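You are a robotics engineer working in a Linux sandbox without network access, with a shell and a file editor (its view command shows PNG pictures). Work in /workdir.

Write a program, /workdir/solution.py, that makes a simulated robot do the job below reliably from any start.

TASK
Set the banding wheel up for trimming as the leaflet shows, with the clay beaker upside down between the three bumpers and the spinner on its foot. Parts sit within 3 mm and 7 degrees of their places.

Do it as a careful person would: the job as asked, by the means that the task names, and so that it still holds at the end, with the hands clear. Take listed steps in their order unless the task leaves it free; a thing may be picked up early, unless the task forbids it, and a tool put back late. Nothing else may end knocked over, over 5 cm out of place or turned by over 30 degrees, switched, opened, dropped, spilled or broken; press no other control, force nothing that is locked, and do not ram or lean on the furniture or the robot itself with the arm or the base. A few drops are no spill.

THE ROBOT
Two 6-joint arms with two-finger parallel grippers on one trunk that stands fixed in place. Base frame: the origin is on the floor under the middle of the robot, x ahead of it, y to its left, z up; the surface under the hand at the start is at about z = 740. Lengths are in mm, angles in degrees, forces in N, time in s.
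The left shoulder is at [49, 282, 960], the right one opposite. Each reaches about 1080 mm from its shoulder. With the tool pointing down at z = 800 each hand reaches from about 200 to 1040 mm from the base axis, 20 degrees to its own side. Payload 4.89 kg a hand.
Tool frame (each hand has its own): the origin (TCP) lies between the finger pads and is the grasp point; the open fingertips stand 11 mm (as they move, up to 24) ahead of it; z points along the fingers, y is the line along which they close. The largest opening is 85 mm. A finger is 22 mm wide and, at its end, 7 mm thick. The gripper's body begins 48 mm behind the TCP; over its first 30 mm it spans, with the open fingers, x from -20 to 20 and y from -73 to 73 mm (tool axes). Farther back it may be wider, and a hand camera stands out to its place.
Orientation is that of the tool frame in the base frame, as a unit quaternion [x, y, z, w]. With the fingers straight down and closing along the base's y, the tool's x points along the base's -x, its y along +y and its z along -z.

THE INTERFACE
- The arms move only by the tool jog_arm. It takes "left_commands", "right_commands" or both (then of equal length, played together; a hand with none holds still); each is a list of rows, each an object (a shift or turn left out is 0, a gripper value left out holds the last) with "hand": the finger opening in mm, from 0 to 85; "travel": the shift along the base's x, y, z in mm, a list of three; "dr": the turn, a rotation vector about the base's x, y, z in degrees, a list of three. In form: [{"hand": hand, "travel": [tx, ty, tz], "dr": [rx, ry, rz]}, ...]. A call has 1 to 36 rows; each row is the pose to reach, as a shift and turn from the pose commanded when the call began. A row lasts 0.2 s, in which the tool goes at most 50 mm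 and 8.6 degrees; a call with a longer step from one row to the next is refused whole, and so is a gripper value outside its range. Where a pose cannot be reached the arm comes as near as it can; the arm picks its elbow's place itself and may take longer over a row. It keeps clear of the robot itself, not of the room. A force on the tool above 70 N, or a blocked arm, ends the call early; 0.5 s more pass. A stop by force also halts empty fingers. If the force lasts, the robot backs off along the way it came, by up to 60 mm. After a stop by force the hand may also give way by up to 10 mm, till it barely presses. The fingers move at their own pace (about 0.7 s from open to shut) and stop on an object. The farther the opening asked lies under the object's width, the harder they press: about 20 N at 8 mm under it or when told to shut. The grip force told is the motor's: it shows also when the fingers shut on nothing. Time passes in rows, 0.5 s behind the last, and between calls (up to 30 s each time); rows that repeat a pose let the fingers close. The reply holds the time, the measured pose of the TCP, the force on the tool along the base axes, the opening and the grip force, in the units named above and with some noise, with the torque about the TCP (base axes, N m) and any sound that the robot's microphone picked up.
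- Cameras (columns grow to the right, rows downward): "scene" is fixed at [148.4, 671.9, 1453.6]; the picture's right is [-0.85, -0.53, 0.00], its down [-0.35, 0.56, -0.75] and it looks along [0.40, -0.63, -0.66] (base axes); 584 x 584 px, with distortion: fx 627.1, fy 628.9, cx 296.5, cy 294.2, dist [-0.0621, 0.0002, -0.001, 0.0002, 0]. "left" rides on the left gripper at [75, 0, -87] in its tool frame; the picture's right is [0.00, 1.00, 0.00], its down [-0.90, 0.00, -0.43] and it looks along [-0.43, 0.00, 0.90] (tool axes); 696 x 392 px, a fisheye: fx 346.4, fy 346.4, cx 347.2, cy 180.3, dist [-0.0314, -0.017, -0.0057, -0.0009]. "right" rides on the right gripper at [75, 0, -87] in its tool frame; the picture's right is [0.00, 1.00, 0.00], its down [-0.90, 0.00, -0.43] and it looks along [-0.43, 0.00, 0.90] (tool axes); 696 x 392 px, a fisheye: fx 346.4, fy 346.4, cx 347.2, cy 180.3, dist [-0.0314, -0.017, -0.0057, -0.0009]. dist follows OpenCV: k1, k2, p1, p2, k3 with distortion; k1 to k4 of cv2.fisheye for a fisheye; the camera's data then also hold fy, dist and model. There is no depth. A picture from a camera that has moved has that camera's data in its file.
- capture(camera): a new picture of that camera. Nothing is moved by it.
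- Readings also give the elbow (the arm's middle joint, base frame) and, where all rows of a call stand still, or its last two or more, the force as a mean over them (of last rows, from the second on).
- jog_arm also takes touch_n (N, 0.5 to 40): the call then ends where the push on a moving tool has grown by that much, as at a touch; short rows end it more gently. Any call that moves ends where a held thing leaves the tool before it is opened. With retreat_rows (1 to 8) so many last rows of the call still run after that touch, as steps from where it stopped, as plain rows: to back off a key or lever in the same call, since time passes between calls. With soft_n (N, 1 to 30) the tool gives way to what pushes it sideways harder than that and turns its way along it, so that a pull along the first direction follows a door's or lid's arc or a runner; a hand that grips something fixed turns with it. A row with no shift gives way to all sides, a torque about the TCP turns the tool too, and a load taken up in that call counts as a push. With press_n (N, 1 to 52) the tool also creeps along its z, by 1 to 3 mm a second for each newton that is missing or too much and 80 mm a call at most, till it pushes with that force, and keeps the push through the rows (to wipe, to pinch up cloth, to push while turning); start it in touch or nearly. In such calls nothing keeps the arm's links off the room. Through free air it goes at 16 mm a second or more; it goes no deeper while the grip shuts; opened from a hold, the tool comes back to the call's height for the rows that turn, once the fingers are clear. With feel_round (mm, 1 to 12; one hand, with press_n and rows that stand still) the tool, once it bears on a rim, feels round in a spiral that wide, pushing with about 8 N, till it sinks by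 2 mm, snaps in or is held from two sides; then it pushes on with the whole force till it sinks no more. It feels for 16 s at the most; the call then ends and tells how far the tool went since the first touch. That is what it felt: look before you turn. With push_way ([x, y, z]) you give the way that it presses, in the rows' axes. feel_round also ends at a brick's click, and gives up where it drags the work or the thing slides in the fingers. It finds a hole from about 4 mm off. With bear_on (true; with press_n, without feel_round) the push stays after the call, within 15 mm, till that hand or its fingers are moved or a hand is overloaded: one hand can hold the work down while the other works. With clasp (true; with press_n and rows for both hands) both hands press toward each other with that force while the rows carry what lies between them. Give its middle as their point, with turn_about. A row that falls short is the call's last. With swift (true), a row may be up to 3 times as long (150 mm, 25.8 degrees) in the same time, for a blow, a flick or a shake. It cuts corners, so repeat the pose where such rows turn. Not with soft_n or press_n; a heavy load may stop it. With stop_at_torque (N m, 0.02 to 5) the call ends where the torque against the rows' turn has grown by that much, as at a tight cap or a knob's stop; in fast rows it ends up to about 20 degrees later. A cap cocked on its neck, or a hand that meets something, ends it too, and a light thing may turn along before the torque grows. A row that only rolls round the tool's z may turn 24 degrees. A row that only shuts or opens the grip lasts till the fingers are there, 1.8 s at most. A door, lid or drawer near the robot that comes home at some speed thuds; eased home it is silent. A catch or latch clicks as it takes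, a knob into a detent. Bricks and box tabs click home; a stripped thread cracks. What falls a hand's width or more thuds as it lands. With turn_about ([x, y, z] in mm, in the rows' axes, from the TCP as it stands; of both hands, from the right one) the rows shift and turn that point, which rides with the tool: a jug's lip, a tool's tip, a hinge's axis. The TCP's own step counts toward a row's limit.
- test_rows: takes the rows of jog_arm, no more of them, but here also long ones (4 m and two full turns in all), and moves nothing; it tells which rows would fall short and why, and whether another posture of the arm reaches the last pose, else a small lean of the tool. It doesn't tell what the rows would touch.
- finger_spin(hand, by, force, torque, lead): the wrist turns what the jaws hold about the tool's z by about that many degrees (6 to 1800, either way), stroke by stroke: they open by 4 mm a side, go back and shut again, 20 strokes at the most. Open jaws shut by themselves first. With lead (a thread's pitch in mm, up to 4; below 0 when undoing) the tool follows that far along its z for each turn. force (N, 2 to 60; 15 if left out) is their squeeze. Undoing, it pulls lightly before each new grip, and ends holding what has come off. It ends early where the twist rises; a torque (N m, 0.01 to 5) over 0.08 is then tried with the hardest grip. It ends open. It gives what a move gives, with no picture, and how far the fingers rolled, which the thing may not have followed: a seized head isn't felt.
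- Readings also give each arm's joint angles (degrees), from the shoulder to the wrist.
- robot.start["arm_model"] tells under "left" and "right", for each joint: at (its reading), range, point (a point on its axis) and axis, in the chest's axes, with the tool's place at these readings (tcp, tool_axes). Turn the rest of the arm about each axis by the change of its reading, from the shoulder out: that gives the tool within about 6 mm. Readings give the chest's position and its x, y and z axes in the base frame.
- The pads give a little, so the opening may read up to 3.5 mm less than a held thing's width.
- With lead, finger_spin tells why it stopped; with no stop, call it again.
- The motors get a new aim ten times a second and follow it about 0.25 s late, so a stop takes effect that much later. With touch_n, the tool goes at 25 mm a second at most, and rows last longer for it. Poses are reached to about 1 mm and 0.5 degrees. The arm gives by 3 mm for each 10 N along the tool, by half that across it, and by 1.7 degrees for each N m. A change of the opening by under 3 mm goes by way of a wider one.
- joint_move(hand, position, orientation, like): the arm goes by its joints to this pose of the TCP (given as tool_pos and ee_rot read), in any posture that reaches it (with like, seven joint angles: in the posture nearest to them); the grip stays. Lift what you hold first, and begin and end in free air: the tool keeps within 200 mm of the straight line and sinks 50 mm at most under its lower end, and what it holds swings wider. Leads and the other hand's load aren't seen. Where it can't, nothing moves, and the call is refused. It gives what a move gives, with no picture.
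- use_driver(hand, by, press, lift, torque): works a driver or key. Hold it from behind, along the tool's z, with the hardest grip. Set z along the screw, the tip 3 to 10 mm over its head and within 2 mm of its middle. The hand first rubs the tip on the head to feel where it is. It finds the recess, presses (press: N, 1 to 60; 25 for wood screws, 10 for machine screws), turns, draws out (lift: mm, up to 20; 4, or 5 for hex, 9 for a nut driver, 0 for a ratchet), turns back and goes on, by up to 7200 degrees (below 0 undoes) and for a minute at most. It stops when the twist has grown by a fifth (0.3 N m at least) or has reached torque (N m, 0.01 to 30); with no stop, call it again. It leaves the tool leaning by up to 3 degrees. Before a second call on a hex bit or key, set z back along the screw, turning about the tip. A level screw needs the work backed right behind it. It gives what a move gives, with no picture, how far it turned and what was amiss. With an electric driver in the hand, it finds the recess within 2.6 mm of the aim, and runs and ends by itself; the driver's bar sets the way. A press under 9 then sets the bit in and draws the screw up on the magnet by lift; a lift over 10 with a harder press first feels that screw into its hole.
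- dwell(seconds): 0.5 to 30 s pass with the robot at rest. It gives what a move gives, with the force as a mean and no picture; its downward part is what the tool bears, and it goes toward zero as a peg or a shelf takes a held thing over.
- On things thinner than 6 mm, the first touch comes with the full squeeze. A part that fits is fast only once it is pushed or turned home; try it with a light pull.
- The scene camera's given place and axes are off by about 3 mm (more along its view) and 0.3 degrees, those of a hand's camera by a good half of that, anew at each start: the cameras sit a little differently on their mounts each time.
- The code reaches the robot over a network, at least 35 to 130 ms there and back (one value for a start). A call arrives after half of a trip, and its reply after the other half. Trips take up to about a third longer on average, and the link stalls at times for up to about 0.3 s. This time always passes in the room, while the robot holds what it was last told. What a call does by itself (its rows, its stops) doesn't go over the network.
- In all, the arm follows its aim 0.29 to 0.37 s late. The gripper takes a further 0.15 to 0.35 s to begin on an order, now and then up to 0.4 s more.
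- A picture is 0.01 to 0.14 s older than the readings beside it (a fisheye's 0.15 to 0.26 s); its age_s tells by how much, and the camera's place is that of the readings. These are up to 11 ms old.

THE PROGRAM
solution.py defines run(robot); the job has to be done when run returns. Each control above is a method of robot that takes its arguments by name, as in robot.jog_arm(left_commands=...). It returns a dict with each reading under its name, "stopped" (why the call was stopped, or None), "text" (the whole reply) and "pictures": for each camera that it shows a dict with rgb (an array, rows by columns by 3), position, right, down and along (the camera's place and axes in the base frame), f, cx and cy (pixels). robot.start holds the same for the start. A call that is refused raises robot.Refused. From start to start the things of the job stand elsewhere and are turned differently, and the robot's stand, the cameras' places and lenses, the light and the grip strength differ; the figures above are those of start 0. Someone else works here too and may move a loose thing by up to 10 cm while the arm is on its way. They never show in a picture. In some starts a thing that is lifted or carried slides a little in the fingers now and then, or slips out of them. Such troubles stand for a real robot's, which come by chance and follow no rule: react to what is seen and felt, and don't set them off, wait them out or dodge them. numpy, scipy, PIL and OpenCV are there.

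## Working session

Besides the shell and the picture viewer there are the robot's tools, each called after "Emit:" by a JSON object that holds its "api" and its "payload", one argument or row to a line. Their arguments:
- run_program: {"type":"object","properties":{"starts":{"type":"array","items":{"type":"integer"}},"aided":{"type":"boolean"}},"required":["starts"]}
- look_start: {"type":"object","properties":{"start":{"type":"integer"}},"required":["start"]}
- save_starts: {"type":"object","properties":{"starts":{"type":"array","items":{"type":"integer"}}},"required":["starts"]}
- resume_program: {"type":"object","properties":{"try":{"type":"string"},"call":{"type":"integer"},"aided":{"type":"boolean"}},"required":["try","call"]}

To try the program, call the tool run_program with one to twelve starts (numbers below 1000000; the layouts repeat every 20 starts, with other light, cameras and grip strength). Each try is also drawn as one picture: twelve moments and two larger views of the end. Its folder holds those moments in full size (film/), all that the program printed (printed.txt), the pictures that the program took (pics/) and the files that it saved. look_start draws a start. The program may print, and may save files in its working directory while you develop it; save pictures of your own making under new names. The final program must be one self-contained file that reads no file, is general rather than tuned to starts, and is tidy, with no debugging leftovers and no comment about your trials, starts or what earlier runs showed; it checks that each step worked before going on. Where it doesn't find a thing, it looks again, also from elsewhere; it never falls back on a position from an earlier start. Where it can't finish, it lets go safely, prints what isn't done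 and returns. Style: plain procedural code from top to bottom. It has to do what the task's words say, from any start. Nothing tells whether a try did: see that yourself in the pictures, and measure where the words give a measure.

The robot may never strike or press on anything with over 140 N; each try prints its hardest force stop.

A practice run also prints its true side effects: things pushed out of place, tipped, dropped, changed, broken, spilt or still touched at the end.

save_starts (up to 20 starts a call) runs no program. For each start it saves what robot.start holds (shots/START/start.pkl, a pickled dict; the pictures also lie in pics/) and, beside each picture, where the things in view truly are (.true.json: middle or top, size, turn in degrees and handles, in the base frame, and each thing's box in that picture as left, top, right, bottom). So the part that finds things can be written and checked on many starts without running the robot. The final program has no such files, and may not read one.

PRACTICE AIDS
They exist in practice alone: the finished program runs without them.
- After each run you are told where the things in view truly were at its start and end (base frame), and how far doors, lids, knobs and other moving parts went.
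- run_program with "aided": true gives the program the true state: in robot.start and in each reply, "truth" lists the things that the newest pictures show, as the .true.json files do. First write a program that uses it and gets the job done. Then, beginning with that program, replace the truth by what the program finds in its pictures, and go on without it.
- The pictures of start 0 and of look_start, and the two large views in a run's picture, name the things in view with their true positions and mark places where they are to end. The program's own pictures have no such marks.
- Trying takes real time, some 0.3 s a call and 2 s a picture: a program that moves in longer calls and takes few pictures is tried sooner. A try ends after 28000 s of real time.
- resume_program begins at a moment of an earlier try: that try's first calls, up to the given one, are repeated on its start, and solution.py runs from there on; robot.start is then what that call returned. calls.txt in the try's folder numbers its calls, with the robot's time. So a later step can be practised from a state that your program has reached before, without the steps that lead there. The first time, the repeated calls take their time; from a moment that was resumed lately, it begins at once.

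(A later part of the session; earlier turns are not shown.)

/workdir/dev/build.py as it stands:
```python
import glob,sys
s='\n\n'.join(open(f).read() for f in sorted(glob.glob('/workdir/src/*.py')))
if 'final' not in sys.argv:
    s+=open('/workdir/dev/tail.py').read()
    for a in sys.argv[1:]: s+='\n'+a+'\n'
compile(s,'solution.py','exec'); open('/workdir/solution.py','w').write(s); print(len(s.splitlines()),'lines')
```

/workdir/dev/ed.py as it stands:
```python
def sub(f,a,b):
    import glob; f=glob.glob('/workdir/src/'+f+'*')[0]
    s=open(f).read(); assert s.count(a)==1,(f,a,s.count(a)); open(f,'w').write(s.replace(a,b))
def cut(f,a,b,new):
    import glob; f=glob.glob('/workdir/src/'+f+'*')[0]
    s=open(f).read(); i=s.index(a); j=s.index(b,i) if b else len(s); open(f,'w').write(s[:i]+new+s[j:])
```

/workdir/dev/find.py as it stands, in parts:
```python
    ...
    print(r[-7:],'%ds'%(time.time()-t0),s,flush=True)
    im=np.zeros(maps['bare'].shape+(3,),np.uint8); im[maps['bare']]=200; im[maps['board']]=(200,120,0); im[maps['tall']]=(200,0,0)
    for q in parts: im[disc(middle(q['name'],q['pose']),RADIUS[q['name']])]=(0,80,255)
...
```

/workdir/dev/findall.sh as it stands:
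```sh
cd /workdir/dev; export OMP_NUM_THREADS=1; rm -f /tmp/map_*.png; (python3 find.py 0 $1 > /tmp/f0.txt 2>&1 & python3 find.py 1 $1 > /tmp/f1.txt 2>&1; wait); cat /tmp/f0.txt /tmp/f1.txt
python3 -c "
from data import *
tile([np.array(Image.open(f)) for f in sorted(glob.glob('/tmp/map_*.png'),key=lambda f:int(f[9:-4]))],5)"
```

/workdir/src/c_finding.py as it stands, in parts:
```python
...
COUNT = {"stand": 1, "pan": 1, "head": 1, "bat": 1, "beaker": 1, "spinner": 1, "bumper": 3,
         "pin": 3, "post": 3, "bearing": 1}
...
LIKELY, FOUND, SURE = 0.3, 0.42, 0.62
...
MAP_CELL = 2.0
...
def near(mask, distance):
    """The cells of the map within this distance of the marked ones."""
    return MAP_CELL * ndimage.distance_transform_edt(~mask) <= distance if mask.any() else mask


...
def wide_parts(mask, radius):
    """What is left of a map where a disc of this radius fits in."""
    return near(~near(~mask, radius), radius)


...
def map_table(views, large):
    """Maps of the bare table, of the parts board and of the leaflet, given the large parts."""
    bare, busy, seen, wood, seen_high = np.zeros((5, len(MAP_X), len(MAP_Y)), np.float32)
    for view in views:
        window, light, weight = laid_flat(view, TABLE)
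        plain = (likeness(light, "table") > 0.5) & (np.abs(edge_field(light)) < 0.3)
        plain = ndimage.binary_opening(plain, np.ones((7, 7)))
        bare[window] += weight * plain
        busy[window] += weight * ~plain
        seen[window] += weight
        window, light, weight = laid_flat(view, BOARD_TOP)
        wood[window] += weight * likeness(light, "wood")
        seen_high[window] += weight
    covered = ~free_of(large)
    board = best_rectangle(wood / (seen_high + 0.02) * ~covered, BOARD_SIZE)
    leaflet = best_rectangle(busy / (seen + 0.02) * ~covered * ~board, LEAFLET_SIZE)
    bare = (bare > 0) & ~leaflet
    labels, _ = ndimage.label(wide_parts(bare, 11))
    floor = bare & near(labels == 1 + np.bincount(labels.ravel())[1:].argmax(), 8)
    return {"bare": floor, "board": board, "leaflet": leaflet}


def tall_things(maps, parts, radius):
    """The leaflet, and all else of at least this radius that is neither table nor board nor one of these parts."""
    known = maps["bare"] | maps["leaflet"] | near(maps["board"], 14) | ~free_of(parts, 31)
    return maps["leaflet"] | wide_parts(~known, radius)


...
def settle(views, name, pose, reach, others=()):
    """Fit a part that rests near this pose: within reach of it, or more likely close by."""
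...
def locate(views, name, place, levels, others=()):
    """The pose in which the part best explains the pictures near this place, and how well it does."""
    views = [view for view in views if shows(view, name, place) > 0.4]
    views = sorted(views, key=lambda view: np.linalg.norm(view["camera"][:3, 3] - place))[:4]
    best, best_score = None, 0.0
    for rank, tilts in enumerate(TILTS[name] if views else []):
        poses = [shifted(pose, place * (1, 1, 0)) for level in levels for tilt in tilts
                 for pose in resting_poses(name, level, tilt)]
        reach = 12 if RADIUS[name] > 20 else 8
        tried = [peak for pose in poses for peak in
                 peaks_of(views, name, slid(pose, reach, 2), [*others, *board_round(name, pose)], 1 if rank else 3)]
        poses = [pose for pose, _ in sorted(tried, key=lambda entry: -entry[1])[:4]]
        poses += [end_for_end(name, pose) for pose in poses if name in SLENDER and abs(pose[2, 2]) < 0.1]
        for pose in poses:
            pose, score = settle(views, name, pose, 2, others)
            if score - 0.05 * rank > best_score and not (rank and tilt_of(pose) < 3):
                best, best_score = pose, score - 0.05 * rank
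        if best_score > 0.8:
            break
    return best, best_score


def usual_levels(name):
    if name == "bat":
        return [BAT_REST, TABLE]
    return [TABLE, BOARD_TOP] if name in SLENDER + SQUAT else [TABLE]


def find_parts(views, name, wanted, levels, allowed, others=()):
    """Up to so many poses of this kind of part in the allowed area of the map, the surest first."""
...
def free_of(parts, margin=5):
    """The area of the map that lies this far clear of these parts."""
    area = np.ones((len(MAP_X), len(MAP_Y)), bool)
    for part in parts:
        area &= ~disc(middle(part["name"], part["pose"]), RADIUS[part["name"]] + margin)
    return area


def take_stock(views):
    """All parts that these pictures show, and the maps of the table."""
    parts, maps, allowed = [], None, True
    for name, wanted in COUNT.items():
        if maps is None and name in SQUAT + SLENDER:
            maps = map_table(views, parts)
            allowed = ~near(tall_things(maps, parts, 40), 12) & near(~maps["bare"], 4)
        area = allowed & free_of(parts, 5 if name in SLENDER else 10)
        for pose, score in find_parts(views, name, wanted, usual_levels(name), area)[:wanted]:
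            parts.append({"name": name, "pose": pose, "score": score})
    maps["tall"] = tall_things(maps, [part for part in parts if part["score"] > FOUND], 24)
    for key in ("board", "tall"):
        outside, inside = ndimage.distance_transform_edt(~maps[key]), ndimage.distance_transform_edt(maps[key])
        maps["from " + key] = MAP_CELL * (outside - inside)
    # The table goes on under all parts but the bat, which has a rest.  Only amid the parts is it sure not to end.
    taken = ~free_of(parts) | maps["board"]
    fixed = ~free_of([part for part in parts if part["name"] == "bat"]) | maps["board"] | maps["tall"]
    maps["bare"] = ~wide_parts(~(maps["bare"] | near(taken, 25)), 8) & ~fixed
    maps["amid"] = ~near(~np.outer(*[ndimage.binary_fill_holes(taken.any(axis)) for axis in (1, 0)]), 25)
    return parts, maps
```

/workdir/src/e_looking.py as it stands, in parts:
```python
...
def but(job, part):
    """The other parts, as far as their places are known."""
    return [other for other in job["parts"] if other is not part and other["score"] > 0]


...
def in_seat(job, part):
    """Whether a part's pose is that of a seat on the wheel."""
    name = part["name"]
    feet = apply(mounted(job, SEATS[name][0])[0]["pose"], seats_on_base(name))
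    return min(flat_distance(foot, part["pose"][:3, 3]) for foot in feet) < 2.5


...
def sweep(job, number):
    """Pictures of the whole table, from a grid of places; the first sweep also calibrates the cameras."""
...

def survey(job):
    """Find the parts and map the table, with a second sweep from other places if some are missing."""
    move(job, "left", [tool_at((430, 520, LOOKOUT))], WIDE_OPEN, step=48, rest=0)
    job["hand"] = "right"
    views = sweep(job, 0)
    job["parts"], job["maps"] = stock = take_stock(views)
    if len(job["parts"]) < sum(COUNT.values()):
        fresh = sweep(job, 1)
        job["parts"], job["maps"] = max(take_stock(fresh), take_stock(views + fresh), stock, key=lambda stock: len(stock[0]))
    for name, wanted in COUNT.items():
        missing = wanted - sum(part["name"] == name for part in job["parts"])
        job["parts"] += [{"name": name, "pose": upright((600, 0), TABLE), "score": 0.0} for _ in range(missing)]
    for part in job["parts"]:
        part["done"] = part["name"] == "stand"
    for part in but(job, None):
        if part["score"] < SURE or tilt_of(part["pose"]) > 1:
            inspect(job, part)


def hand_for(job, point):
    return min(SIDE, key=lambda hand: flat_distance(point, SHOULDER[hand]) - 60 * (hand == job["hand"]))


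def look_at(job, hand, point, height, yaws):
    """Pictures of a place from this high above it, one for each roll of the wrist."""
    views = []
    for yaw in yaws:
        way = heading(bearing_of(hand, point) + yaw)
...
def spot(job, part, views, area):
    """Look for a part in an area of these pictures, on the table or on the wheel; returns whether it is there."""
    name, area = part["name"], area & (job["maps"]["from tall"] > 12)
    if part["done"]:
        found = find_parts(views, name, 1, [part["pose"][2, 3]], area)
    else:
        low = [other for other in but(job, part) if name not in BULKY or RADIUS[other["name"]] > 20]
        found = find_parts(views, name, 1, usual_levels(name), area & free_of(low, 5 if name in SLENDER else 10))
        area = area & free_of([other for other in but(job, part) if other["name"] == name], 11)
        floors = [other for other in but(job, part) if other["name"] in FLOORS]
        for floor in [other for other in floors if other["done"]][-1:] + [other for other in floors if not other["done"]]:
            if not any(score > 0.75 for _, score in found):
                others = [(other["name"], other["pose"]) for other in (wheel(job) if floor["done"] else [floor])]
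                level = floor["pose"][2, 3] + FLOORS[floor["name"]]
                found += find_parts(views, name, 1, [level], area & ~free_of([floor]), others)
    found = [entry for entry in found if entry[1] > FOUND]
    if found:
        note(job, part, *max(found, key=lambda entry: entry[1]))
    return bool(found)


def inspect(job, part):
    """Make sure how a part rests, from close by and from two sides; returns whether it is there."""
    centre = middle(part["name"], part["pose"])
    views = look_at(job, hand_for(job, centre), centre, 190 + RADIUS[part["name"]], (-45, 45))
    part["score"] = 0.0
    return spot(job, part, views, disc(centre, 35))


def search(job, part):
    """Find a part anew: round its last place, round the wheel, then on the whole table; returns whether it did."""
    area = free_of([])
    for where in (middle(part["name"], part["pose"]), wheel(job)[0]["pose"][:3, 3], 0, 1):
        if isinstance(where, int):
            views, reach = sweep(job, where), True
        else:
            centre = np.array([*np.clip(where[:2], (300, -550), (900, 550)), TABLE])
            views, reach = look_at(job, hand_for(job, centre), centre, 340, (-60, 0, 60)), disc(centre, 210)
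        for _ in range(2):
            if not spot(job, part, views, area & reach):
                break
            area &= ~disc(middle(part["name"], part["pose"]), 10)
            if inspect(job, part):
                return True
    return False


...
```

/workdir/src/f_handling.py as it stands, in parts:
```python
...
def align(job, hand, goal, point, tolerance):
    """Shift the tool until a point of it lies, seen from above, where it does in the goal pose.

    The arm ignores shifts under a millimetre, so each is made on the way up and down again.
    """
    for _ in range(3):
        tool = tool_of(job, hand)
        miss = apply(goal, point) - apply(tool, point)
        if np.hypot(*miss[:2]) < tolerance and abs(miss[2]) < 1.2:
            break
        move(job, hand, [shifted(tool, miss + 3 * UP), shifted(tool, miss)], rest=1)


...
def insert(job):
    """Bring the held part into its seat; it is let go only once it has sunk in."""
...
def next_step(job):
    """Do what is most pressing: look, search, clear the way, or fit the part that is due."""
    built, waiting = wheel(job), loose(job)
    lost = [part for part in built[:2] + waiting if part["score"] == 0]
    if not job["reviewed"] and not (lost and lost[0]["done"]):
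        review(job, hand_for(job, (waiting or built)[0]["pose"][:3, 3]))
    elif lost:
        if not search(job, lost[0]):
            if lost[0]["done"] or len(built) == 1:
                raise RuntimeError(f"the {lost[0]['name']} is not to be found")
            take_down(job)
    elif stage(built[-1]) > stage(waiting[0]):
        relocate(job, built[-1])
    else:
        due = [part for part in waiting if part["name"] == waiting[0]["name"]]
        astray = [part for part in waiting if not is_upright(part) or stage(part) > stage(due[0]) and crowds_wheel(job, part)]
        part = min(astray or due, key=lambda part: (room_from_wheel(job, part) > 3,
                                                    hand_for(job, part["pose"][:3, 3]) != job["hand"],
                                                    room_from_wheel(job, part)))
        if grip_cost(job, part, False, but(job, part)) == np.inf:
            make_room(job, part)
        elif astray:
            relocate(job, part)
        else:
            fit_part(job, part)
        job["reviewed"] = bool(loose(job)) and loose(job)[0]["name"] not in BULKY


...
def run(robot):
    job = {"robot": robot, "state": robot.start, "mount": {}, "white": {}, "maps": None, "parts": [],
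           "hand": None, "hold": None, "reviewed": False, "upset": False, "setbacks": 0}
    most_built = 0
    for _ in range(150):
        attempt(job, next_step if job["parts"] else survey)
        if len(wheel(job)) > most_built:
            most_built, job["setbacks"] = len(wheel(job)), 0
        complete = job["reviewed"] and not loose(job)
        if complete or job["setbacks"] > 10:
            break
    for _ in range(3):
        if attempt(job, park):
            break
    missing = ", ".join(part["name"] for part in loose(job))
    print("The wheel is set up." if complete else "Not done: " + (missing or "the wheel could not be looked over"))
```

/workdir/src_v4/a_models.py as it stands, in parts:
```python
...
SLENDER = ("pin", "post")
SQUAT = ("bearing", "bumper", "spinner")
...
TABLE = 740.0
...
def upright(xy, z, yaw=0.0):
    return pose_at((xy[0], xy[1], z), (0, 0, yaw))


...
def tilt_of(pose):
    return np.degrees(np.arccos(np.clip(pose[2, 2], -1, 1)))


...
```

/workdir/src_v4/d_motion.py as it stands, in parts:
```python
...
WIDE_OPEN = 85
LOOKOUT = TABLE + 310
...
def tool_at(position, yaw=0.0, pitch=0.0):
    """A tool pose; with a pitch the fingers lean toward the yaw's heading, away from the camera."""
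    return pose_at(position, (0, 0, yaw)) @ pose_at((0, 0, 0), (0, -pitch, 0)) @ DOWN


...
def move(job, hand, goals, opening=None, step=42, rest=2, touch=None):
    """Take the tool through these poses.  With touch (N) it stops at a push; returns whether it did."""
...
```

```bash
cd /workdir && cat src/a_models.py src/b_vision.py
```

```text
"""Set the banding wheel up for trimming, in the order of the leaflet.

Lengths are in mm and angles in degrees.  The pose of a part or of a tool is a
4 x 4 matrix; a part's origin is the middle of its foot and its z is its axis.
"""
import cv2
import numpy as np
from scipy import ndimage
from scipy.spatial.transform import Rotation

# ---------------------------------------------------------------- the parts

# Outlines (radius, height) of the turned parts, from the foot outward and up.
PROFILE = {
    "stand": [(0, 0), (65, 0), (65, 10), (63.7, 11), (17, 14), (17, 48.2), (15, 50),
              (6, 50), (6, 80), (3.7, 83.2), (0, 83.2)],
    "pan": [(17.8, 0), (88, 0), (92.8, 2), (100, 56.6), (97, 56.6), (89, 6), (86, 3),
            (21.5, 3), (21.5, 23), (20.5, 24), (17.8, 24), (17.8, 0)],
    "bearing": [(7, 0), (15.2, 0), (15.9, 0.7), (15.9, 11.3), (15.2, 12), (7, 12), (7, 0)],
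    "head": [(0, 0), (20, 0), (20, 22), (75, 22), (75, 32), (0, 32)],
    "pin": [(0, 0), (3, 0), (4, 1.5), (4, 9), (6, 9), (6, 22.3), (4.2, 25), (0, 25)],
    "bat": [(20.7, 0), (78, 0), (78, 10), (20.7, 10), (20.7, 0)],
    "post": [(0, 0), (3, 0), (4, 1.5), (4, 9), (7, 9), (7, 23), (4, 23), (4, 41), (2.8, 43), (0, 43)],
    "bumper": [(5, 0), (13, 0), (14, 1.4), (14, 14.6), (13, 16), (6, 16), (5, 15.4), (5, 0)],
    "beaker": [(0, 0), (28, 0), (28, 51), (26.5, 58.4), (22.5, 66), (18, 66), (18, 62), (0, 62)],
    "spinner": [(0, 0), (15.5, 0), (15.5, 12.6), (14.1, 14), (0, 14)],
    "board": [(0, 0), (25, 0), (25, 15), (0, 15)],
}
# Corners of the outline that show as a sharp line also where they are no silhouette.
CREASES = {"stand": [4, 5, 9], "bearing": [5], "head": [4], "bat": [2, 3], "beaker": [4, 5]}
PIN_CIRCLE = 63.0
POST_CIRCLE = 43.0
# Holes in the top face: (circle they lie on, angle of the first of three, radius).
HOLES = {"head": [(PIN_CIRCLE, 0, 4.2)], "bat": [(PIN_CIRCLE, 0, 6.8), (POST_CIRCLE, 60, 4.45)]}
# Arcs of the head's three windows: (radius, half of the angle that they span).
WINDOWS = {"head": [(27, 27), (50, 36)]}
THIRDS = (0, 120, 240)
# Where a part goes: (its base, distance from the base's axis, first angle, height of its foot, depth of the fit).
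SEATS = {"pan": ("stand", 0, 0, 20, 63), "bearing": ("pan", 0, 0, 30, 33), "head": ("pan", 0, 0, 42, 21),
         "pin": ("head", PIN_CIRCLE, 0, 23, 9), "bat": ("head", 0, 0, 32, 16),
         "post": ("bat", POST_CIRCLE, 60, 1, 9), "bumper": ("bat", POST_CIRCLE, 60, 24, 20),
         "beaker": ("bat", 0, 0, 10, 34), "spinner": ("beaker", 0, 0, 62, 4)}
STAGES = ["stand", *SEATS]
BULKY = ("pan", "head", "bat")
SLENDER = ("pin", "post")
SQUAT = ("bearing", "bumper", "spinner")
# Rings (radius, height) on which a part shows its own colour.
BODY = {"stand": [(35, 13), (55, 11)], "pan": [(40, 3), (70, 3)], "bearing": [(11.5, 12)], "head": [(56, 32)],
        "pin": [(1.5, 4), (2.5, 13), (2.5, 20)], "bat": [(30, 10), (53, 10)], "post": [(3.5, 16), (1, 28), (1, 38)],
        "bumper": [(10, 15)], "beaker": [(12, 62), (20, 50)], "spinner": [(9, 13)]}
# Colours against the table's, as ranges of log(red / green), log(blue / green) and log(brightness).
COLOUR = {"stand": [(-0.6, -0.14), (0.12, 0.6), (-1.8, 0.1)],
          "pan": [(-0.5, -0.1), (-0.2, 0.07), (-1.8, 0.0)],
          "bearing": [(-0.1, 0.06), (-0.05, 0.2), (-1.4, 0.8)],
          "head": [(-0.14, 0.02), (0.0, 0.22), (-1.0, 1.0)],
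          "pin": [(0.06, 0.45), (-1.2, -0.3), (-2.5, 0.4)],
          "bat": [(0.11, 0.4), (-0.3, 0.04), (-1.4, -0.05)],
          "post": [(-0.12, 0.08), (-0.08, 0.25), (-3.0, -0.7)],
          "bumper": [(0.4, 1.4), (-0.3, 0.12), (-1.8, 0.05)],
          "beaker": [(-0.04, 0.06), (-0.04, 0.14), (-0.9, 1.0)],
          "spinner": [(0.0, 0.4), (-1.4, -0.28), (-1.6, 0.6)],
          "wood": [(0.09, 0.35), (-0.4, -0.1), (-1.3, 0.2)],
          "table": [(-0.03, 0.05), (-0.08, 0.05), (-0.8, 1.0)]}
# Edges of an open finger as its camera sees them, in the tool frame: (from, to, points to use).
FINGER_EDGES = [((9.7, 43, 9.5), (9.7, 49.3, 9.5), 8), ((8.2, 42.03, 9.5), (-7.7, 42.03, 9.5), 14),
                ((-9.7, 42.03, 7.5), (-9.7, 42.03, -25.5), 20), ((9.7, 50.3, 8.5), (9.7, 50.3, 2.5), 6),
                ((9.7, 45.2, 6.5), (9.7, 45.2, -23.5), 14)]

HEIGHT = {name: max(z for _, z in outline) for name, outline in PROFILE.items()}
RADIUS = {name: max(r for r, _ in outline) for name, outline in PROFILE.items()}

TABLE = 740.0
UP = np.array([0.0, 0.0, 1.0])
CELL = 0.25
SECTION = {}


# ---------------------------------------------------------------- geometry

def heading(angle):
    return np.array([np.cos(np.radians(angle)), np.sin(np.radians(angle)), 0.0])


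def pose_at(position, turn=(0, 0, 0)):
    """Pose from a position and a rotation vector."""
    pose = np.eye(4)
    pose[:3, :3] = Rotation.from_rotvec(np.array(turn, float), degrees=True).as_matrix()
    pose[:3, 3] = position
    return pose


def upright(xy, z, yaw=0.0):
    return pose_at((xy[0], xy[1], z), (0, 0, yaw))


def shifted(pose, shift):
    return pose_at(shift) @ pose


def apply(pose, points):
    """Points carried by a pose, or by each of a stack of poses."""
    shift = pose[:3, 3] if pose.ndim == 2 else pose[:, None, :3, 3]
    return np.asarray(points, float) @ np.swapaxes(pose[..., :3, :3], -1, -2) + shift


def inverse(pose):
    return np.linalg.inv(pose)


def yaw_of(pose):
    return np.degrees(np.arctan2(pose[1, 0], pose[0, 0]))


def tilt_of(pose):
    return np.degrees(np.arccos(np.clip(pose[2, 2], -1, 1)))


def tilt_axis(pose):
    """The level axis about which a pose is tilted."""
    return heading(np.degrees(np.arctan2(pose[0, 2], -pose[1, 2])))


def wrap(angle, period=360):
    return (angle + period / 2) % period - period / 2


def flat_distance(a, b):
    return float(np.hypot(a[0] - b[0], a[1] - b[1]))


def middle(name, pose):
    return apply(pose, (0, 0, HEIGHT[name] / 2))


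def waist(name, pose):
    """The middle of a part's thickest stretch."""
    return apply(pose, (0, 0, 16)) if name in SLENDER else middle(name, pose)


def seats_on_base(name):
    """The places of a part's foot, in the frame of its base."""
    _, distance, angle, height, _ = SEATS[name]
    return [distance * heading(angle + third) + height * UP for third in (THIRDS if distance else (0,))]


def depth_in(name, points):
    """How deep points (in the part's frame) lie in the part; below 0 outside."""
    margin = 20
    if name not in SECTION:
        shape = (int((HEIGHT[name] + 2 * margin) / CELL), int((RADIUS[name] + margin) / CELL))
        solid = np.zeros(shape, np.uint8)
        cv2.fillPoly(solid, [np.round((np.array(PROFILE[name]) + (0, margin)) / CELL).astype(np.int32)], 1)
        SECTION[name] = CELL * (ndimage.distance_transform_edt(solid) - ndimage.distance_transform_edt(1 - solid))
    table = SECTION[name]
    row = np.clip(np.round((points[..., 2] + margin) / CELL), 0, table.shape[0] - 1).astype(int)
    col = np.clip(np.round(np.hypot(points[..., 0], points[..., 1]) / CELL), 0, table.shape[1] - 1).astype(int)
    return table[row, col]


def fingertip(gap):
    """How far the fingertips stand ahead of the TCP at this opening."""
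    return np.sqrt(57.5 ** 2 - (gap / 2 - 5.5) ** 2) - 33


def gripper_blocks(gap):
    """Convex blocks in the tool frame, each as two end faces (z, half width in x, y from, y to)."""
    tip, y = fingertip(gap), gap / 2
    blocks = []
    for faces in ([(tip, 11, y, y + 7.5), (tip - 38, 11, y, y + 14)],
                  [(tip - 35, 14, y + 3, y + 29), (tip - 56, 20, y, y + 31)],
                  [(tip - 46, 20, y + 3, y + 31), (-78, 20, 6, 64)]):
        blocks.append(faces)
        blocks.append([(z, x, -b, -a) for z, x, a, b in faces])
    blocks.append([(-48, 20, -14, 14), (-78, 30, -38, 38)])
    return blocks
# ---------------------------------------------------------------- pictures

def pixels(view, points):
    """Where points given in the camera's frame show in the fisheye picture."""
    off_axis = np.hypot(points[..., 0], points[..., 1]) + 1e-9
    angle = np.arctan2(off_axis, points[..., 2])
    radius = angle * np.polyval(view["lens"], np.minimum(angle, 1.3) ** 2)
    return view["centre"] + view["focal"] * points[..., :2] * (radius / off_axis)[..., None]


def project(view, points):
    return pixels(view, apply(inverse(view["camera"]), points))


def sample(image, uv):
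    """Values of an image at pixel positions of any shape."""
    flat = uv.reshape(-1, 2).astype(np.float32)
    count = len(flat)
    flat = np.pad(flat, ((0, -count % 1024 + 1024), (0, 0))).reshape(-1, 1024, 2)
    values = cv2.remap(image, flat, None, cv2.INTER_LINEAR)
    return values.reshape((-1,) + image.shape[2:])[:count].reshape(uv.shape[:-1] + image.shape[2:])


def make_view(picture, tool, gap, mount, white=None):
    """A picture with its camera's pose and a mask of what the gripper leaves clear.

    Its light is linear and relative to white, the table's colour; without that, it is measured.
    """
    view = {"camera": tool @ mount, "tool": tool,
            "centre": np.array([picture["cx"], picture["cy"]]),
            "focal": np.array([picture["f"], picture["fy"]]),
            "lens": list(picture["dist"])[::-1] + [1.0]}
    rgb = picture["rgb"].astype(np.float32)
    rows, cols = np.indices(rgb.shape[:2])
    clear = (np.hypot(cols - picture["cx"], rows - picture["cy"]) < 0.985 * picture["f"]).astype(np.uint8)
    clear[:3], clear[-3:] = 0, 0
    for faces in gripper_blocks(gap):
        corners = np.array([(side * x, y, z) for z, x, a, b in faces for side in (-1, 1) for y in (a, b)])
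        uv = project(view, apply(tool, (corners[:, None] + corners).reshape(-1, 3) / 2))
        cv2.fillConvexPoly(clear, cv2.convexHull(np.round(uv).astype(np.int32)), 0)
    view["clear"] = cv2.erode(clear, np.ones((5, 5), np.uint8)).astype(np.float32)
    if white is None:
        uv = project(view, table_grid(TABLE)[40:320:3, 130:-130:3])
        colours = sample(rgb, uv)[sample(view["clear"], uv) > 0.99]
        colours = colours[colours.max(1) < max(245, np.percentile(colours.max(1), 20) + 1)]
        balance = np.median(colours / (colours[:, 1:2] + 1), 0)
        white = (balance * np.median(colours[:, 1])).astype(np.float32)
    # A channel that is blown out is taken to be as bright as the brightest one.
    blown, tone = np.clip((rgb - 240) / 12, 0, 1), (rgb + 4) / (white + 4)
    tone += blown * (tone.max(2, keepdims=True) - tone)
    view["white"], view["true colour"] = white, view["clear"] * (1 - blown.max(2))
    view["light"] = cv2.GaussianBlur(tone ** 2, (0, 0), 0.7)
    return view


def likeness(light, name):
    """How well (0 to 1) these colours suit the thing."""
    red, green, blue = np.moveaxis(np.log(light + 1e-4) / 2, -1, 0)
    misfit = 0
    tints = (red - green, blue - green, (red + green + blue) / 3)
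    for tint, (low, high), slack in zip(tints, COLOUR[name], (0.04, 0.06, 0.2)):
        misfit = misfit + ((tint - np.clip(tint, low, high)) / slack) ** 2
    return np.exp(-misfit)


# ---------------------------------------------------------------- edges of a part

def arc(radius, z, angles, centre=(0, 0)):
    """Points of a level circle with their tangents."""
    cos, sin = np.cos(angles), np.sin(angles)
    return np.stack([centre[0] + radius * cos, centre[1] + radius * sin, np.full_like(cos, z),
                     -sin, cos, np.zeros_like(cos)], -1)


def circle(count):
    return np.linspace(0, 2 * np.pi, count, endpoint=False)


def edge_lines(name, eye, spacing):
    """Points and tangents of the edges that face an eye, all in the part's frame."""
    outline = np.array(PROFILE[name], float)
    steps = np.diff(outline, axis=0)
    normals = steps[:, ::-1] * (1, -1)
    eye_radius, eye_angle = np.hypot(eye[0], eye[1]) + 1e-9, np.arctan2(eye[1], eye[0])
    lines = []
    for i, (r, z) in enumerate(outline[:-1]):
        before, after, crease = normals[i - 1], normals[i], i in CREASES.get(name, [])
        if r > 0 and (crease or before[0] * after[1] > before[1] * after[0]):
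            angles = circle(int(np.clip(6.3 * r / spacing, 16, 120)))
            sight = np.stack([eye_radius * np.cos(angles) - r, np.full_like(angles, eye[2] - z)], -1)
            facing = (sight @ before > 0).astype(int) + (sight @ after > 0)
            lines.append(arc(r, z, eye_angle + angles[(facing == 1) | ((facing == 2) & crease)]))
        cosine = (r - after[1] * (eye[2] - z) / after[0]) / eye_radius if after[0] > 0 else 1
        if abs(cosine) < 1:
            length = np.hypot(*steps[i]) * np.sqrt(1 - cosine ** 2) * eye_radius / np.linalg.norm(eye)
            count = max(1, int(length / spacing))
            along = outline[i] + steps[i] * ((np.arange(count) + 0.5) / count)[:, None]
            for side in (-1, 1):
                out = heading(np.degrees(eye_angle + side * np.arccos(cosine)))
                tangent = (steps[i, 0] * out + steps[i, 1] * UP) / np.hypot(*steps[i])
                lines.append(np.hstack([along[:, :1] * out + along[:, 1:] * UP, np.tile(tangent, (count, 1))]))
    for third in THIRDS:
        for distance, angle, radius in HOLES.get(name, []):
            lines.append(arc(radius, HEIGHT[name], circle(20), distance * heading(angle + third)))
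        for radius, half in WINDOWS.get(name, []):
            lines.append(arc(radius, HEIGHT[name], np.radians(third + 60 + np.linspace(-half, half, 14))))
    return np.vstack(lines)


def unhidden(points, eye, pose, others):
    """Which points (in the frame of the part at pose, as is the eye) none of the other parts hides."""
    sight = (eye - points) / np.linalg.norm(eye - points, axis=1, keepdims=True)
    rays = points[:, None] + sight[:, None] * np.arange(1.0, 110.0, 1.5)[:, None]
    keep = np.ones(len(points), bool)
    for other, other_pose in others:
        keep &= depth_in(other, apply(inverse(other_pose) @ pose, rays)).max(1) < 0.4
    return keep


def finger_lines():
    """Points and tangents of the edges of the wide open fingers, in the tool frame."""
    lines = []
    for start, end, count in FINGER_EDGES:
        for side in ((1, 1, 1), (1, -1, 1)):
            points = np.linspace(start, end, count) * side
            tangent = (points[-1] - points[0]) / np.linalg.norm(points[-1] - points[0])
            lines.append(np.hstack([points, np.tile(tangent, (count, 1))]))
    return np.vstack(lines)


def visible_edges(view, name, pose, others=()):
    """The edges of a part that a picture shows, with those of the small parts seated round on it."""
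    if name == "fingers":
        return finger_lines()
    eye = apply(inverse(pose), view["camera"][:3, 3])
    spacing = 2 * np.linalg.norm(eye) / view["focal"][0]
    lines, solids = [edge_lines(name, eye, spacing)], [(name, pose)]
    for other, other_pose in others:
        if other in SLENDER + ("bumper",) and SEATS[other][0] == name:
            foot = apply(inverse(pose), other_pose[:3, 3])
            if np.hypot(np.hypot(*foot[:2]) - SEATS[other][1], foot[2] - SEATS[other][3]) < 6:
                seat = min(seats_on_base(other), key=lambda seat: flat_distance(seat, foot))
                lines.append(edge_lines(other, eye - seat, spacing) + (*seat, 0, 0, 0))
                other_pose = pose @ pose_at(seat)
        solids.append((other, other_pose))
    lines = np.vstack(lines)
    lines = lines[unhidden(lines[:, :3], eye, pose, solids)]
    # Rings that are seen edge-on crowd into few pixels, which are to count only once.
    cells = np.round(project(view, apply(pose, lines[:, :3])) / 1.3) @ (1, 10000)
    return lines[np.sort(np.unique(cells, return_index=True)[1])]


def in_picture(view, pose, lines):
    """Pixels and normals of edge points, for one pose or a stack of them."""
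    uv = project(view, apply(pose, lines[:, :3]))
    along = project(view, apply(pose, lines[:, :3] + 0.1 * lines[:, 3:])) - uv
    return uv, along[..., ::-1] * (1, -1) / (np.linalg.norm(along, axis=-1, keepdims=True) + 1e-9)


def contrast(view, uv, normals):
    """The step in light across these pixels: as it is, and measured against the brightness there."""
    a, b = sample(view["light"], uv + 0.8 * normals), sample(view["light"], uv - 0.8 * normals)
    step = np.linalg.norm(a - b, axis=-1)
    return step, step / (2 * ((a + b).mean(-1) / 2 + 0.02) ** 0.75)


def nearest_edges(view, uv, normals, reach):
    """Offsets along the normals to the best edge within reach pixels, and how far to trust each."""
    offsets = np.arange(-reach - 1, reach + 1.01, 0.5)
    line = uv[:, None] + normals[:, None] * offsets[:, None]
    step, strength = contrast(view, line, normals[:, None])
    peak = (step[:, 1:-1] >= step[:, :-2]) & (step[:, 1:-1] > step[:, 2:])
    merit = peak * (strength / (strength + 0.15) * np.exp(-0.5 * (offsets / reach) ** 2))[:, 1:-1]
    rows, best = np.arange(len(uv)), merit.argmax(1) + 1
    low, top, high = step[rows, best - 1], step[rows, best], step[rows, best + 1]
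    offset = offsets[best] + 0.25 * np.clip((high - low) / (2 * top - low - high + 1e-9), -1, 1)
    trust = np.clip((strength[rows, best] - 0.025) / 0.06, 0, 1) * peak.any(1)
    return offset, trust * (sample(view["clear"], line[rows, best]) > 0.99)


def fit_edges(views, name, poses, spread, others=(), reaches=(4, 3, 2, 1.5, 1.5)):
    """Find the numbers x for which the part's edges lie on those of the pictures.

    poses(x, view) gives the poses of the part and of the camera; spread is how far each
    number may be expected to lie from 0.  Returns x and the share of edges that are met.
    """
    spread = np.array(spread, float)
    x = np.zeros(len(spread))
    for reach in reaches:
        slopes, misses, trusts = [], [], []
        for view in views:
            pose, camera = poses(x, view)
            lines = visible_edges(dict(view, camera=camera), name, pose, others)
            uv, normals = in_picture(dict(view, camera=camera), pose, lines)
            keep = sample(view["clear"], uv) > 0.99
            if keep.sum() < 6:
                continue
            points, uv, normals = lines[keep, :3], uv[keep], normals[keep]
            offset, trust = nearest_edges(view, uv, normals, reach)
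            columns = []
            for nudge in 0.01 * np.eye(len(x)):
                pose, camera = poses(x + nudge, view)
                columns.append(((pixels(view, apply(inverse(camera) @ pose, points)) - uv) * normals).sum(1) / 0.01)
            slopes.append(np.stack(columns, 1))
            misses.append(offset)
            trusts.append(trust)
        if not slopes:
            return x, 0.0
        slope, miss, trust = np.vstack(slopes), np.concatenate(misses), np.concatenate(trusts)
        change = np.zeros(len(x))
        for scale in (reach / 2, reach / 3, reach / 3):
            weight = trust / (1 + ((miss - slope @ change) / scale) ** 2)
            change = np.linalg.solve(slope.T @ (slope * weight[:, None]) + np.diag(spread ** -2),
                                     slope.T @ (weight * miss) - x / spread ** 2)
        x = x + change
    return x, float((trust * (np.abs(miss - slope @ change) < 0.9)).sum() / (len(miss) + 4))


def fit_pose(views, name, pose, spread, others=(), axes=np.eye(3), reaches=(4, 3, 2, 1.5, 1.5)):
    """Refine a pose; spread tells how free it is to shift along and to turn about each axis.

    Returns the pose and how well (0 to 1) edges and colour bear it out.
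    """
    free = np.array(spread) > 0
    pivot = middle(name, pose)

    def poses(x, view):
        twist = np.zeros(6)
        twist[free] = x
        return pose_at(pivot + axes @ twist[:3], axes @ twist[3:]) @ shifted(pose, -pivot), view["camera"]

    x, share = fit_edges(views, name, poses, np.array(spread)[free], others, reaches)
    fitted = poses(x, views[0])[0]
    return fitted, share * float(colour_match(views, name, fitted[None], others)[0])


def fit_mount(views, mount):
    """The camera's true pose on the gripper, from where the open fingers show; and the share of edges met."""
    views = [dict(view, clear=np.ones_like(view["clear"])) for view in views]
    spread = np.array([1.4, 1.4, 3, 0.18, 0.18, 0.18]) / np.sqrt(len(views))
    x, share = fit_edges(views, "fingers", lambda x, view: (np.eye(4), mount @ pose_at(x[:3], x[3:])),
                         spread, reaches=(12, 8, 5, 3, 2, 1.5))
    return mount @ pose_at(x[:3], x[3:]), share


def colour_match(views, name, poses, others=()):
    """For each of a stack of near poses, how well (0 to 1) the part's body has its colour; some may glint."""
    body = np.vstack([arc(r, z, circle(12))[:, :3] for r, z in BODY[name]])
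    pose = poses[len(poses) // 2]
    total, count = np.ones(len(poses)), 1.0
    for view in views:
        points = body[unhidden(body, apply(inverse(pose), view["camera"][:3, 3]), pose, others)]
        uv = project(view, apply(poses, points))
        clear = sample(view["true colour"], uv)
        total = total + (clear * likeness(sample(view["light"], uv), name)).sum(1)
        count = count + clear.sum(1)
    return np.minimum(1, 1.3 * total / count)


def peaks_of(views, name, poses, others=(), wanted=3):
    """Of a stack of near poses, a few distinct ones whose edges and colour stand out most: (pose, by how much)."""
    total, count = 0, 8.0
    for view in views:
        lines = visible_edges(view, name, poses[len(poses) // 2], others)
        uv, normals = in_picture(view, poses, lines[::1 + len(lines) // 200])
        clear = sample(view["clear"], uv)
        strength = contrast(view, uv, normals)[1]
        total = total + (clear * strength / (strength + 0.15)).sum(1)
        count = count + clear.sum(1)
    scores = total / count * colour_match(views, name, poses, others)
    peaks = []
    while len(peaks) < wanted and scores.max() >= 0:
        peaks.append((poses[scores.argmax()], float(scores.max())))
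        scores[np.linalg.norm(poses[:, :3, 3] - peaks[-1][0][:3, 3], axis=1) < 3.5] = -1
    return peaks


def best_of(views, name, poses, others=()):
    return peaks_of(views, name, poses, others, 1)[0]


def slid(pose, reach, step, axes=np.eye(3)[:2]):
    """A stack of the pose shifted over a square grid."""
    offsets = step * np.arange(-round(reach / step), round(reach / step) + 1)
    poses = np.tile(pose, (len(offsets) ** 2, 1, 1))
    poses[:, :3, 3] += np.stack(np.meshgrid(offsets, offsets), -1).reshape(-1, 2) @ axes
    return poses


def spun(pose, angles):
    """A stack of the pose turned about its own axis."""
    return np.array([pose @ pose_at((0, 0, 0), (0, 0, angle)) for angle in angles])
```

```bash
cd /workdir && rm -rf src_v5 && cp -r src src_v5 && cat dev/ed.py && python3 - <<'EOF'
import sys; sys.path.insert(0,'dev')
from ed import *
sub('c','''    """Maps of the bare table, of the parts board and of the leaflet, given the large parts."""''',
 '''    """Maps of the table's plain face, of its inner area, of the parts board and of the leaflet, given the large parts."""''')
sub('c','''    floor = bare & near(labels == 1 + np.bincount(labels.ravel())[1:].argmax(), 8)
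    return {"bare": floor, "board": board, "leaflet": leaflet}
''','''    face = bare & near(labels == 1 + np.bincount(labels.ravel())[1:].argmax(), 8)
    outline = cv2.convexHull(np.argwhere(face)[:, ::-1].astype(np.int32))
    beyond = cv2.fillConvexPoly(np.ones(face.shape, np.uint8), outline, 0) > 0
    return {"face": face, "inner": ~near(beyond | leaflet, 20), "board": board, "leaflet": leaflet}
''')
sub('c','''    known = maps["bare"] | maps["leaflet"] | near(maps["board"], 14) | ~free_of(parts, 31)''',
 '''    known = maps["face"] | maps["leaflet"] | near(maps["board"], 14) | ~free_of(parts, 31)''')
sub('c','''            pose, score = settle(views, name, pose, 2, others)
            if score - 0.05 * rank > best_score and not (rank and tilt_of(pose) < 3):
                best, best_score = pose, score - 0.05 * rank
''','''            pose, score = settle(views, name, pose, 2, others)
            # The beaker has the table's colour, so any straight edge looks somewhat like one that lies.
            score -= rank * (0.15 if name == "beaker" else 0.05)
            if score > best_score and not (rank and tilt_of(pose) < 3):
                best, best_score = pose, score
''')
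cut('c','def take_stock(views):',None,'''def chart(maps, parts):
    """Add the maps of what is tall and of where things may be put down, given the parts as they stood."""
    tall = tall_things(maps, [part for part in parts if part["score"] > FOUND], 24)
    for key, area in (("from board", maps["board"]), ("from tall", tall)):
        maps[key] = MAP_CELL * (ndimage.distance_transform_edt(~area) - ndimage.distance_transform_edt(area))
    # The table goes on under all parts but the bat, which has a rest.  Only amid the parts is it sure not to end.
    taken = ~free_of(parts) | maps["board"]
    fixed = ~free_of([part for part in parts if part["name"] == "bat"]) | maps["board"] | tall
    maps["bare"] = ~wide_parts(~(maps["face"] | near(taken, 25)), 8) & ~fixed
    maps["amid"] = ~near(~np.outer(*[ndimage.binary_fill_holes(taken.any(axis)) for axis in (1, 0)]), 25)


def take_stock(views):
    """All parts that these pictures show, from the largest down, and the maps of the table."""
    parts, maps, allowed = [], None, True
    for name, wanted in COUNT.items():
        if name == "beaker":
            maps = map_table(views, parts)
            allowed = maps["inner"]
        elif name == "spinner":
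            allowed = ~near(tall_things(maps, parts, 40), 12) & near(~maps["face"], 4)
        area = allowed & free_of(parts, 5 if name in SLENDER else 10)
        for pose, score in find_parts(views, name, wanted, usual_levels(name), area)[:wanted]:
            parts.append({"name": name, "pose": pose, "score": score})
    chart(maps, parts)
    return parts, maps
''')
cut('e','def survey(job):','def hand_for','''def survey(job):
    """Find the parts and map the table, with a second sweep from other places if some are missing."""
    if not job["maps"]:
        move(job, "left", [tool_at((430, 520, LOOKOUT))], WIDE_OPEN, step=48, rest=0)
        job["hand"] = "right"
    views = sweep(job, 0)
    job["parts"], job["maps"] = stock = take_stock(views)
    if len(job["parts"]) < sum(COUNT.values()):
        fresh = sweep(job, 1)
        stocks = take_stock(fresh), take_stock(views + fresh), stock
        job["parts"], job["maps"] = max(stocks, key=lambda stock: len(stock[0]))
    for name, wanted in COUNT.items():
        missing = wanted - sum(part["name"] == name for part in job["parts"])
        job["parts"] += [{"name": name, "pose": upright((600, 0), TABLE), "score": 0.0} for _ in range(missing)]
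    for part in job["parts"]:
        part["done"] = part["name"] == "stand"
    for part in but(job, None):
        if part["score"] < SURE or tilt_of(part["pose"]) > 1:
            inspect(job, part)
    for part in job["parts"]:
        if part["score"] == 0:
            search(job, part)
    chart(job["maps"], but(job, None))
    job["surveyed"] = True


''')
sub('e','''    name, area = part["name"], area & (job["maps"]["from tall"] > 12)
''','''    name = part["name"]
    area = area & (job["maps"]["from tall"] > 12 if name in SLENDER + SQUAT else job["maps"]["inner"])
''')
sub('e','''        for _ in range(2):
            if not spot(job, part, views, area & reach):''','''        for _ in range(3):
            if not spot(job, part, views, area & reach):''')
sub('f','''            if lost[0]["done"] or len(built) == 1:
                raise''','''            if lost[0]["done"] or len(built) == 1:
                job["surveyed"] = len(built) > 1
                raise''')
sub('f','''           "hand": None, "hold": None, "reviewed": False, "upset": False, "setbacks": 0}''',
'''           "hand": None, "hold": None, "surveyed": False, "reviewed": False, "upset": False, "setbacks": 0}''')
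sub('f','next_step if job["parts"] else survey','next_step if job["surveyed"] else survey')
EOF
grep -n '"tall"\|"bare"' src/*.py dev/*.py | cut -c1-150
```

```text
def sub(f,a,b):
    import glob; f=glob.glob('/workdir/src/'+f+'*')[0]
    s=open(f).read(); assert s.count(a)==1,(f,a,s.count(a)); open(f,'w').write(s.replace(a,b))
def cut(f,a,b,new):
    import glob; f=glob.glob('/workdir/src/'+f+'*')[0]
    s=open(f).read(); i=s.index(a); j=s.index(b,i) if b else len(s); open(f,'w').write(s[:i]+new+s[j:])
src/c_finding.py:278:    maps["bare"] = ~wide_parts(~(maps["face"] | near(taken, 25)), 8) & ~fixed
src/f_handling.py:177:    area = job["maps"]["amid"] & ~near(~job["maps"]["bare"] | ~free_of(but(job, part)), RADIUS[name] + margin)
```

```bash
cd /workdir && sed -i "s/im=np.zeros(maps\['bare'\].shape+(3,),np.uint8); im\[maps\['bare'\]\]=200; im\[maps\['board'\]\]=(200,120,0); im\[maps\['tall'\]\]=(200,0,0)/im=np.zeros(maps['bare'].shape+(3,),np.uint8); im[maps['bare']]=200; im[maps['board']]=(200,120,0); im[maps['from tall']<0]=(200,0,0); im[maps['inner']\&near(~maps['inner'],5)]=(0,255,0)/" dev/find.py && rm -f runs/*/maps.pkl && ls runs | tail -30 | tr '\n' ' ' && time bash dev/findall.sh 027
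```

```text
021_start37 021_start38 021_start39 026_start101 026_start105 026_start114 026_start127 026_start134 026_start142 026_start146 026_start166 026_start167 026_start172 026_start176 026_start23 027_start125 027_start130 027_start139 027_start148 027_start153 027_start156 027_start162 027_start166 027_start172 027_start175 027_start178 027_start23 028_start139 029_start139 030_start139 tart125 40s  stan:77, pan:72, head:84, bat:86, beak:82, spin:88, bump:95,93,93, pin:85,81,81, post:88,87,83, bear:67,
tart139 44s  stan:81, pan:75, head:84, bat:83, beak:75, spin:87, bump:91,90,87, pin:89,87,87, post:89,87,82, bear:60,
tart153 31s  stan:79, pan:74, head:84, bat:88, beak:83, spin:76, bump:92,91,83, pin:86,84,84, post:87,87,87, bear:68,
tart162 31s  stan:82, pan:70, head:89, bat:88, beak:79, spin:90, bump:94,93,92, pin:94,87,78, post:90,88,87, bear:67,
tart172 31s  stan:76, pan:65, head:80, bat:79, beak:80, spin:92, bump:96,91,90, pin:85,81,73, post:87,82,81, bear:85,
tart178 29s  stan:82, pan:73, head:85, bat:85, beak:81, spin:87, bump:89,88,82, pin:92,86,86, post:83,82,75, bear:78,
tart130 33s  stan:73, pan:68, head:87, bat:83, beak:77, spin:79, bump:93,92,89, pin:87,86,82, post:85,84,83, bear:70,
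tart148 47s  stan:80, pan:77, head:84, bat:87, beak:80, spin:90, bump:94,92,92, pin:88,87,75, post:89,87,84, bear:61,
tart156 43s  stan:83, pan:77, head:84, bat:87, beak:83, spin:85, bump:93,93,93, pin:93,90,85, post:87,87,75, bear:78,
tart166 34s  stan:77, pan:74, head:85, bat:87, beak:77, spin:89, bump:93,91,91, pin:87,87,87, post:90,88,87, bear:79,
tart175 29s  stan:80, pan:68, head:87, bat:88, beak:77, spin:84, bump:94,93,93, pin:89,87,78, post:89,87,85, bear:82,
start23 29s  stan:78, pan:68, head:87, bat:86, beak:65, spin:92, bump:92,91,89, pin:85,83,71, post:87,86,81, bear:77,
real	3m48.822s
user	7m16.884s
sys	0m1.954s
```

View /tmp/a.png

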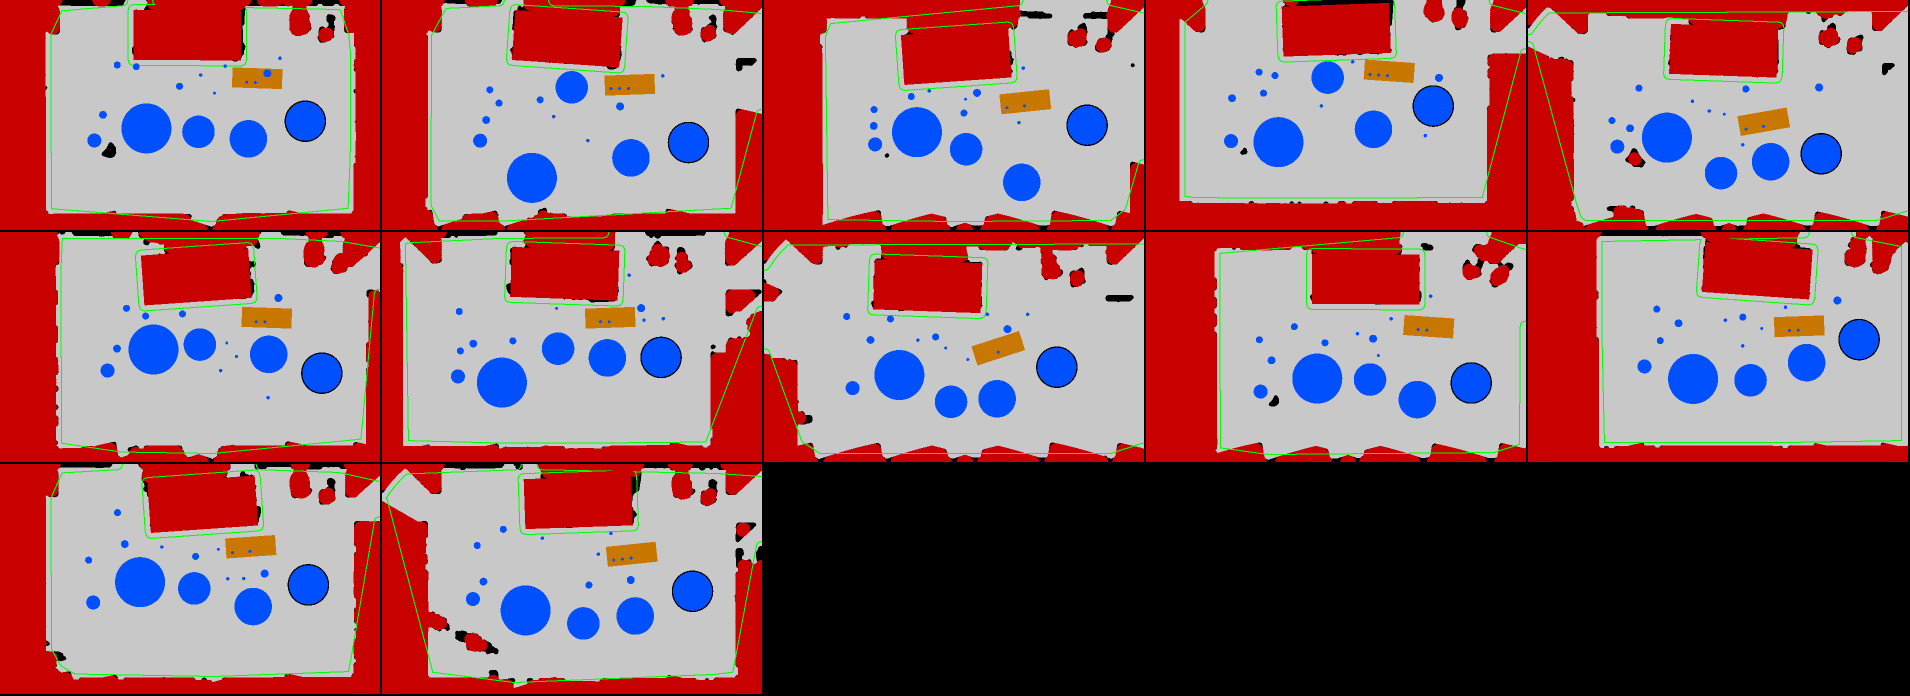

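```bash
cd /workdir/dev && export OMP_NUM_THREADS=1 && python3 find.py 0 030 2>&1 | tail -3; python3 find.py 0 029 2>&1 | tail -3; cd .. && python3 dev/build.py "_LIMIT=1800"
```

```text
tart139 51s  stan:76, pan:71, head:83, bat:81, beak:59, spin:87, bump:90,90,84, pin:87,86,83, post:88,86,80, bear:59,
/workdir/src/b_vision.py:240: RuntimeWarning: divide by zero encountered in divide
  spread = np.array([1.4, 1.4, 3, 0.18, 0.18, 0.18]) / np.sqrt(len(views))
tart139 78s  stan:69, pan:MISSING head:89, bat:75, beak:MISSING spin:36(d630 t57/0), bump:60,47(d24 t26/0),MISSING pin:80,76,MISSING post:88,85,77, bear:64,
1728 lines
```

Emit:
{"api": "resume_program", "payload": {
  "try": "027_start139",
  "call": 72,
  "aided": true
}}

```text
start 139: the program ran to its end; ended at 986 s after 489 calls; force stops 0; side effects: none; picture: runs/031_start139/film.png
truly, at the start (base frame, mm): wheel stand middle [789.0, 33.0, 781.0], turned -85.0 degrees; splash pan middle [531.0, 229.0, 768.0], turned -70.0 degrees; thrust bearing middle [788.0, -412.0, 746.0], turned -23.0 degrees; banding wheel head middle [582.0, -151.0, 756.0], turned -42.0 degrees; wheel bat middle [675.0, -390.0, 763.0], turned -90.0 degrees; bat pin middle [801.0, -136.0, 758.0], turned -93.0 degrees; centring post middle [675.0, 58.0, 761.0], turned 163.0 degrees; rubber bumper middle [726.0, 290.0, 748.0], turned 154.0 degrees; bat pin middle [799.0, -171.0, 758.0], turned -93.0 degrees; centring post middle [852.0, -67.0, 761.0], turned -104.0 degrees; rubber bumper middle [797.0, 244.0, 748.0], turned -50.0 degrees; bat pin middle [797.0, -206.0, 758.0], turned -93.0 degrees; centring post middle [557.0, -358.0, 761.0], turned 20.0 degrees; rubber bumper middle [810.0, 307.0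, 748.0], turned -126.0 degrees; clay beaker middle [535.0, 419.0, 773.0], turned -91.0 degrees; trimming spinner middle [706.0, 415.0, 747.0], turned -94.0 degrees
truly, at the end (base frame, mm): wheel stand middle [713.0, -30.0, 781.0], turned -83.0 degrees; splash pan middle [712.0, -30.0, 788.0], turned -100.0 degrees; banding wheel head middle [713.0, -30.0, 818.0], turned -17.0 degrees; wheel bat middle [712.0, -31.0, 839.0], turned -17.0 degrees; bat pin middle [755.0, -77.0, 837.0], turned 156.0 degrees; centring post middle [683.0, 1.0, 856.0], turned 145.0 degrees; rubber bumper middle [682.0, 1.0, 866.0], turned -179.0 degrees; bat pin middle [651.0, -45.0, 837.0], turned -156.0 degrees; centring post middle [699.0, -72.0, 856.0], turned 30.0 degrees; rubber bumper middle [699.0, -71.0, 866.0], turned -82.0 degrees; bat pin middle [731.0, 30.0, 837.0], turned -65.0 degrees; centring post middle [754.0, -22.0, 856.0], turned 48.0 degrees; rubber bumper middle [753.0, -22.0, 866.0], turned -149.0 degrees; clay beaker middle [711.0, -30.0, 877.0], turned -153.0 degrees; trimming spinner middle [712.0, -30.0, 913.0], turned -127.0 degrees; bat rest middle [675.0, -390.0, 749.0], turned -90.0 degrees
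Setback: the bumper slipped out of the fingers
Setback: the bumper slipped out of the fingers
The wheel is set up.
```

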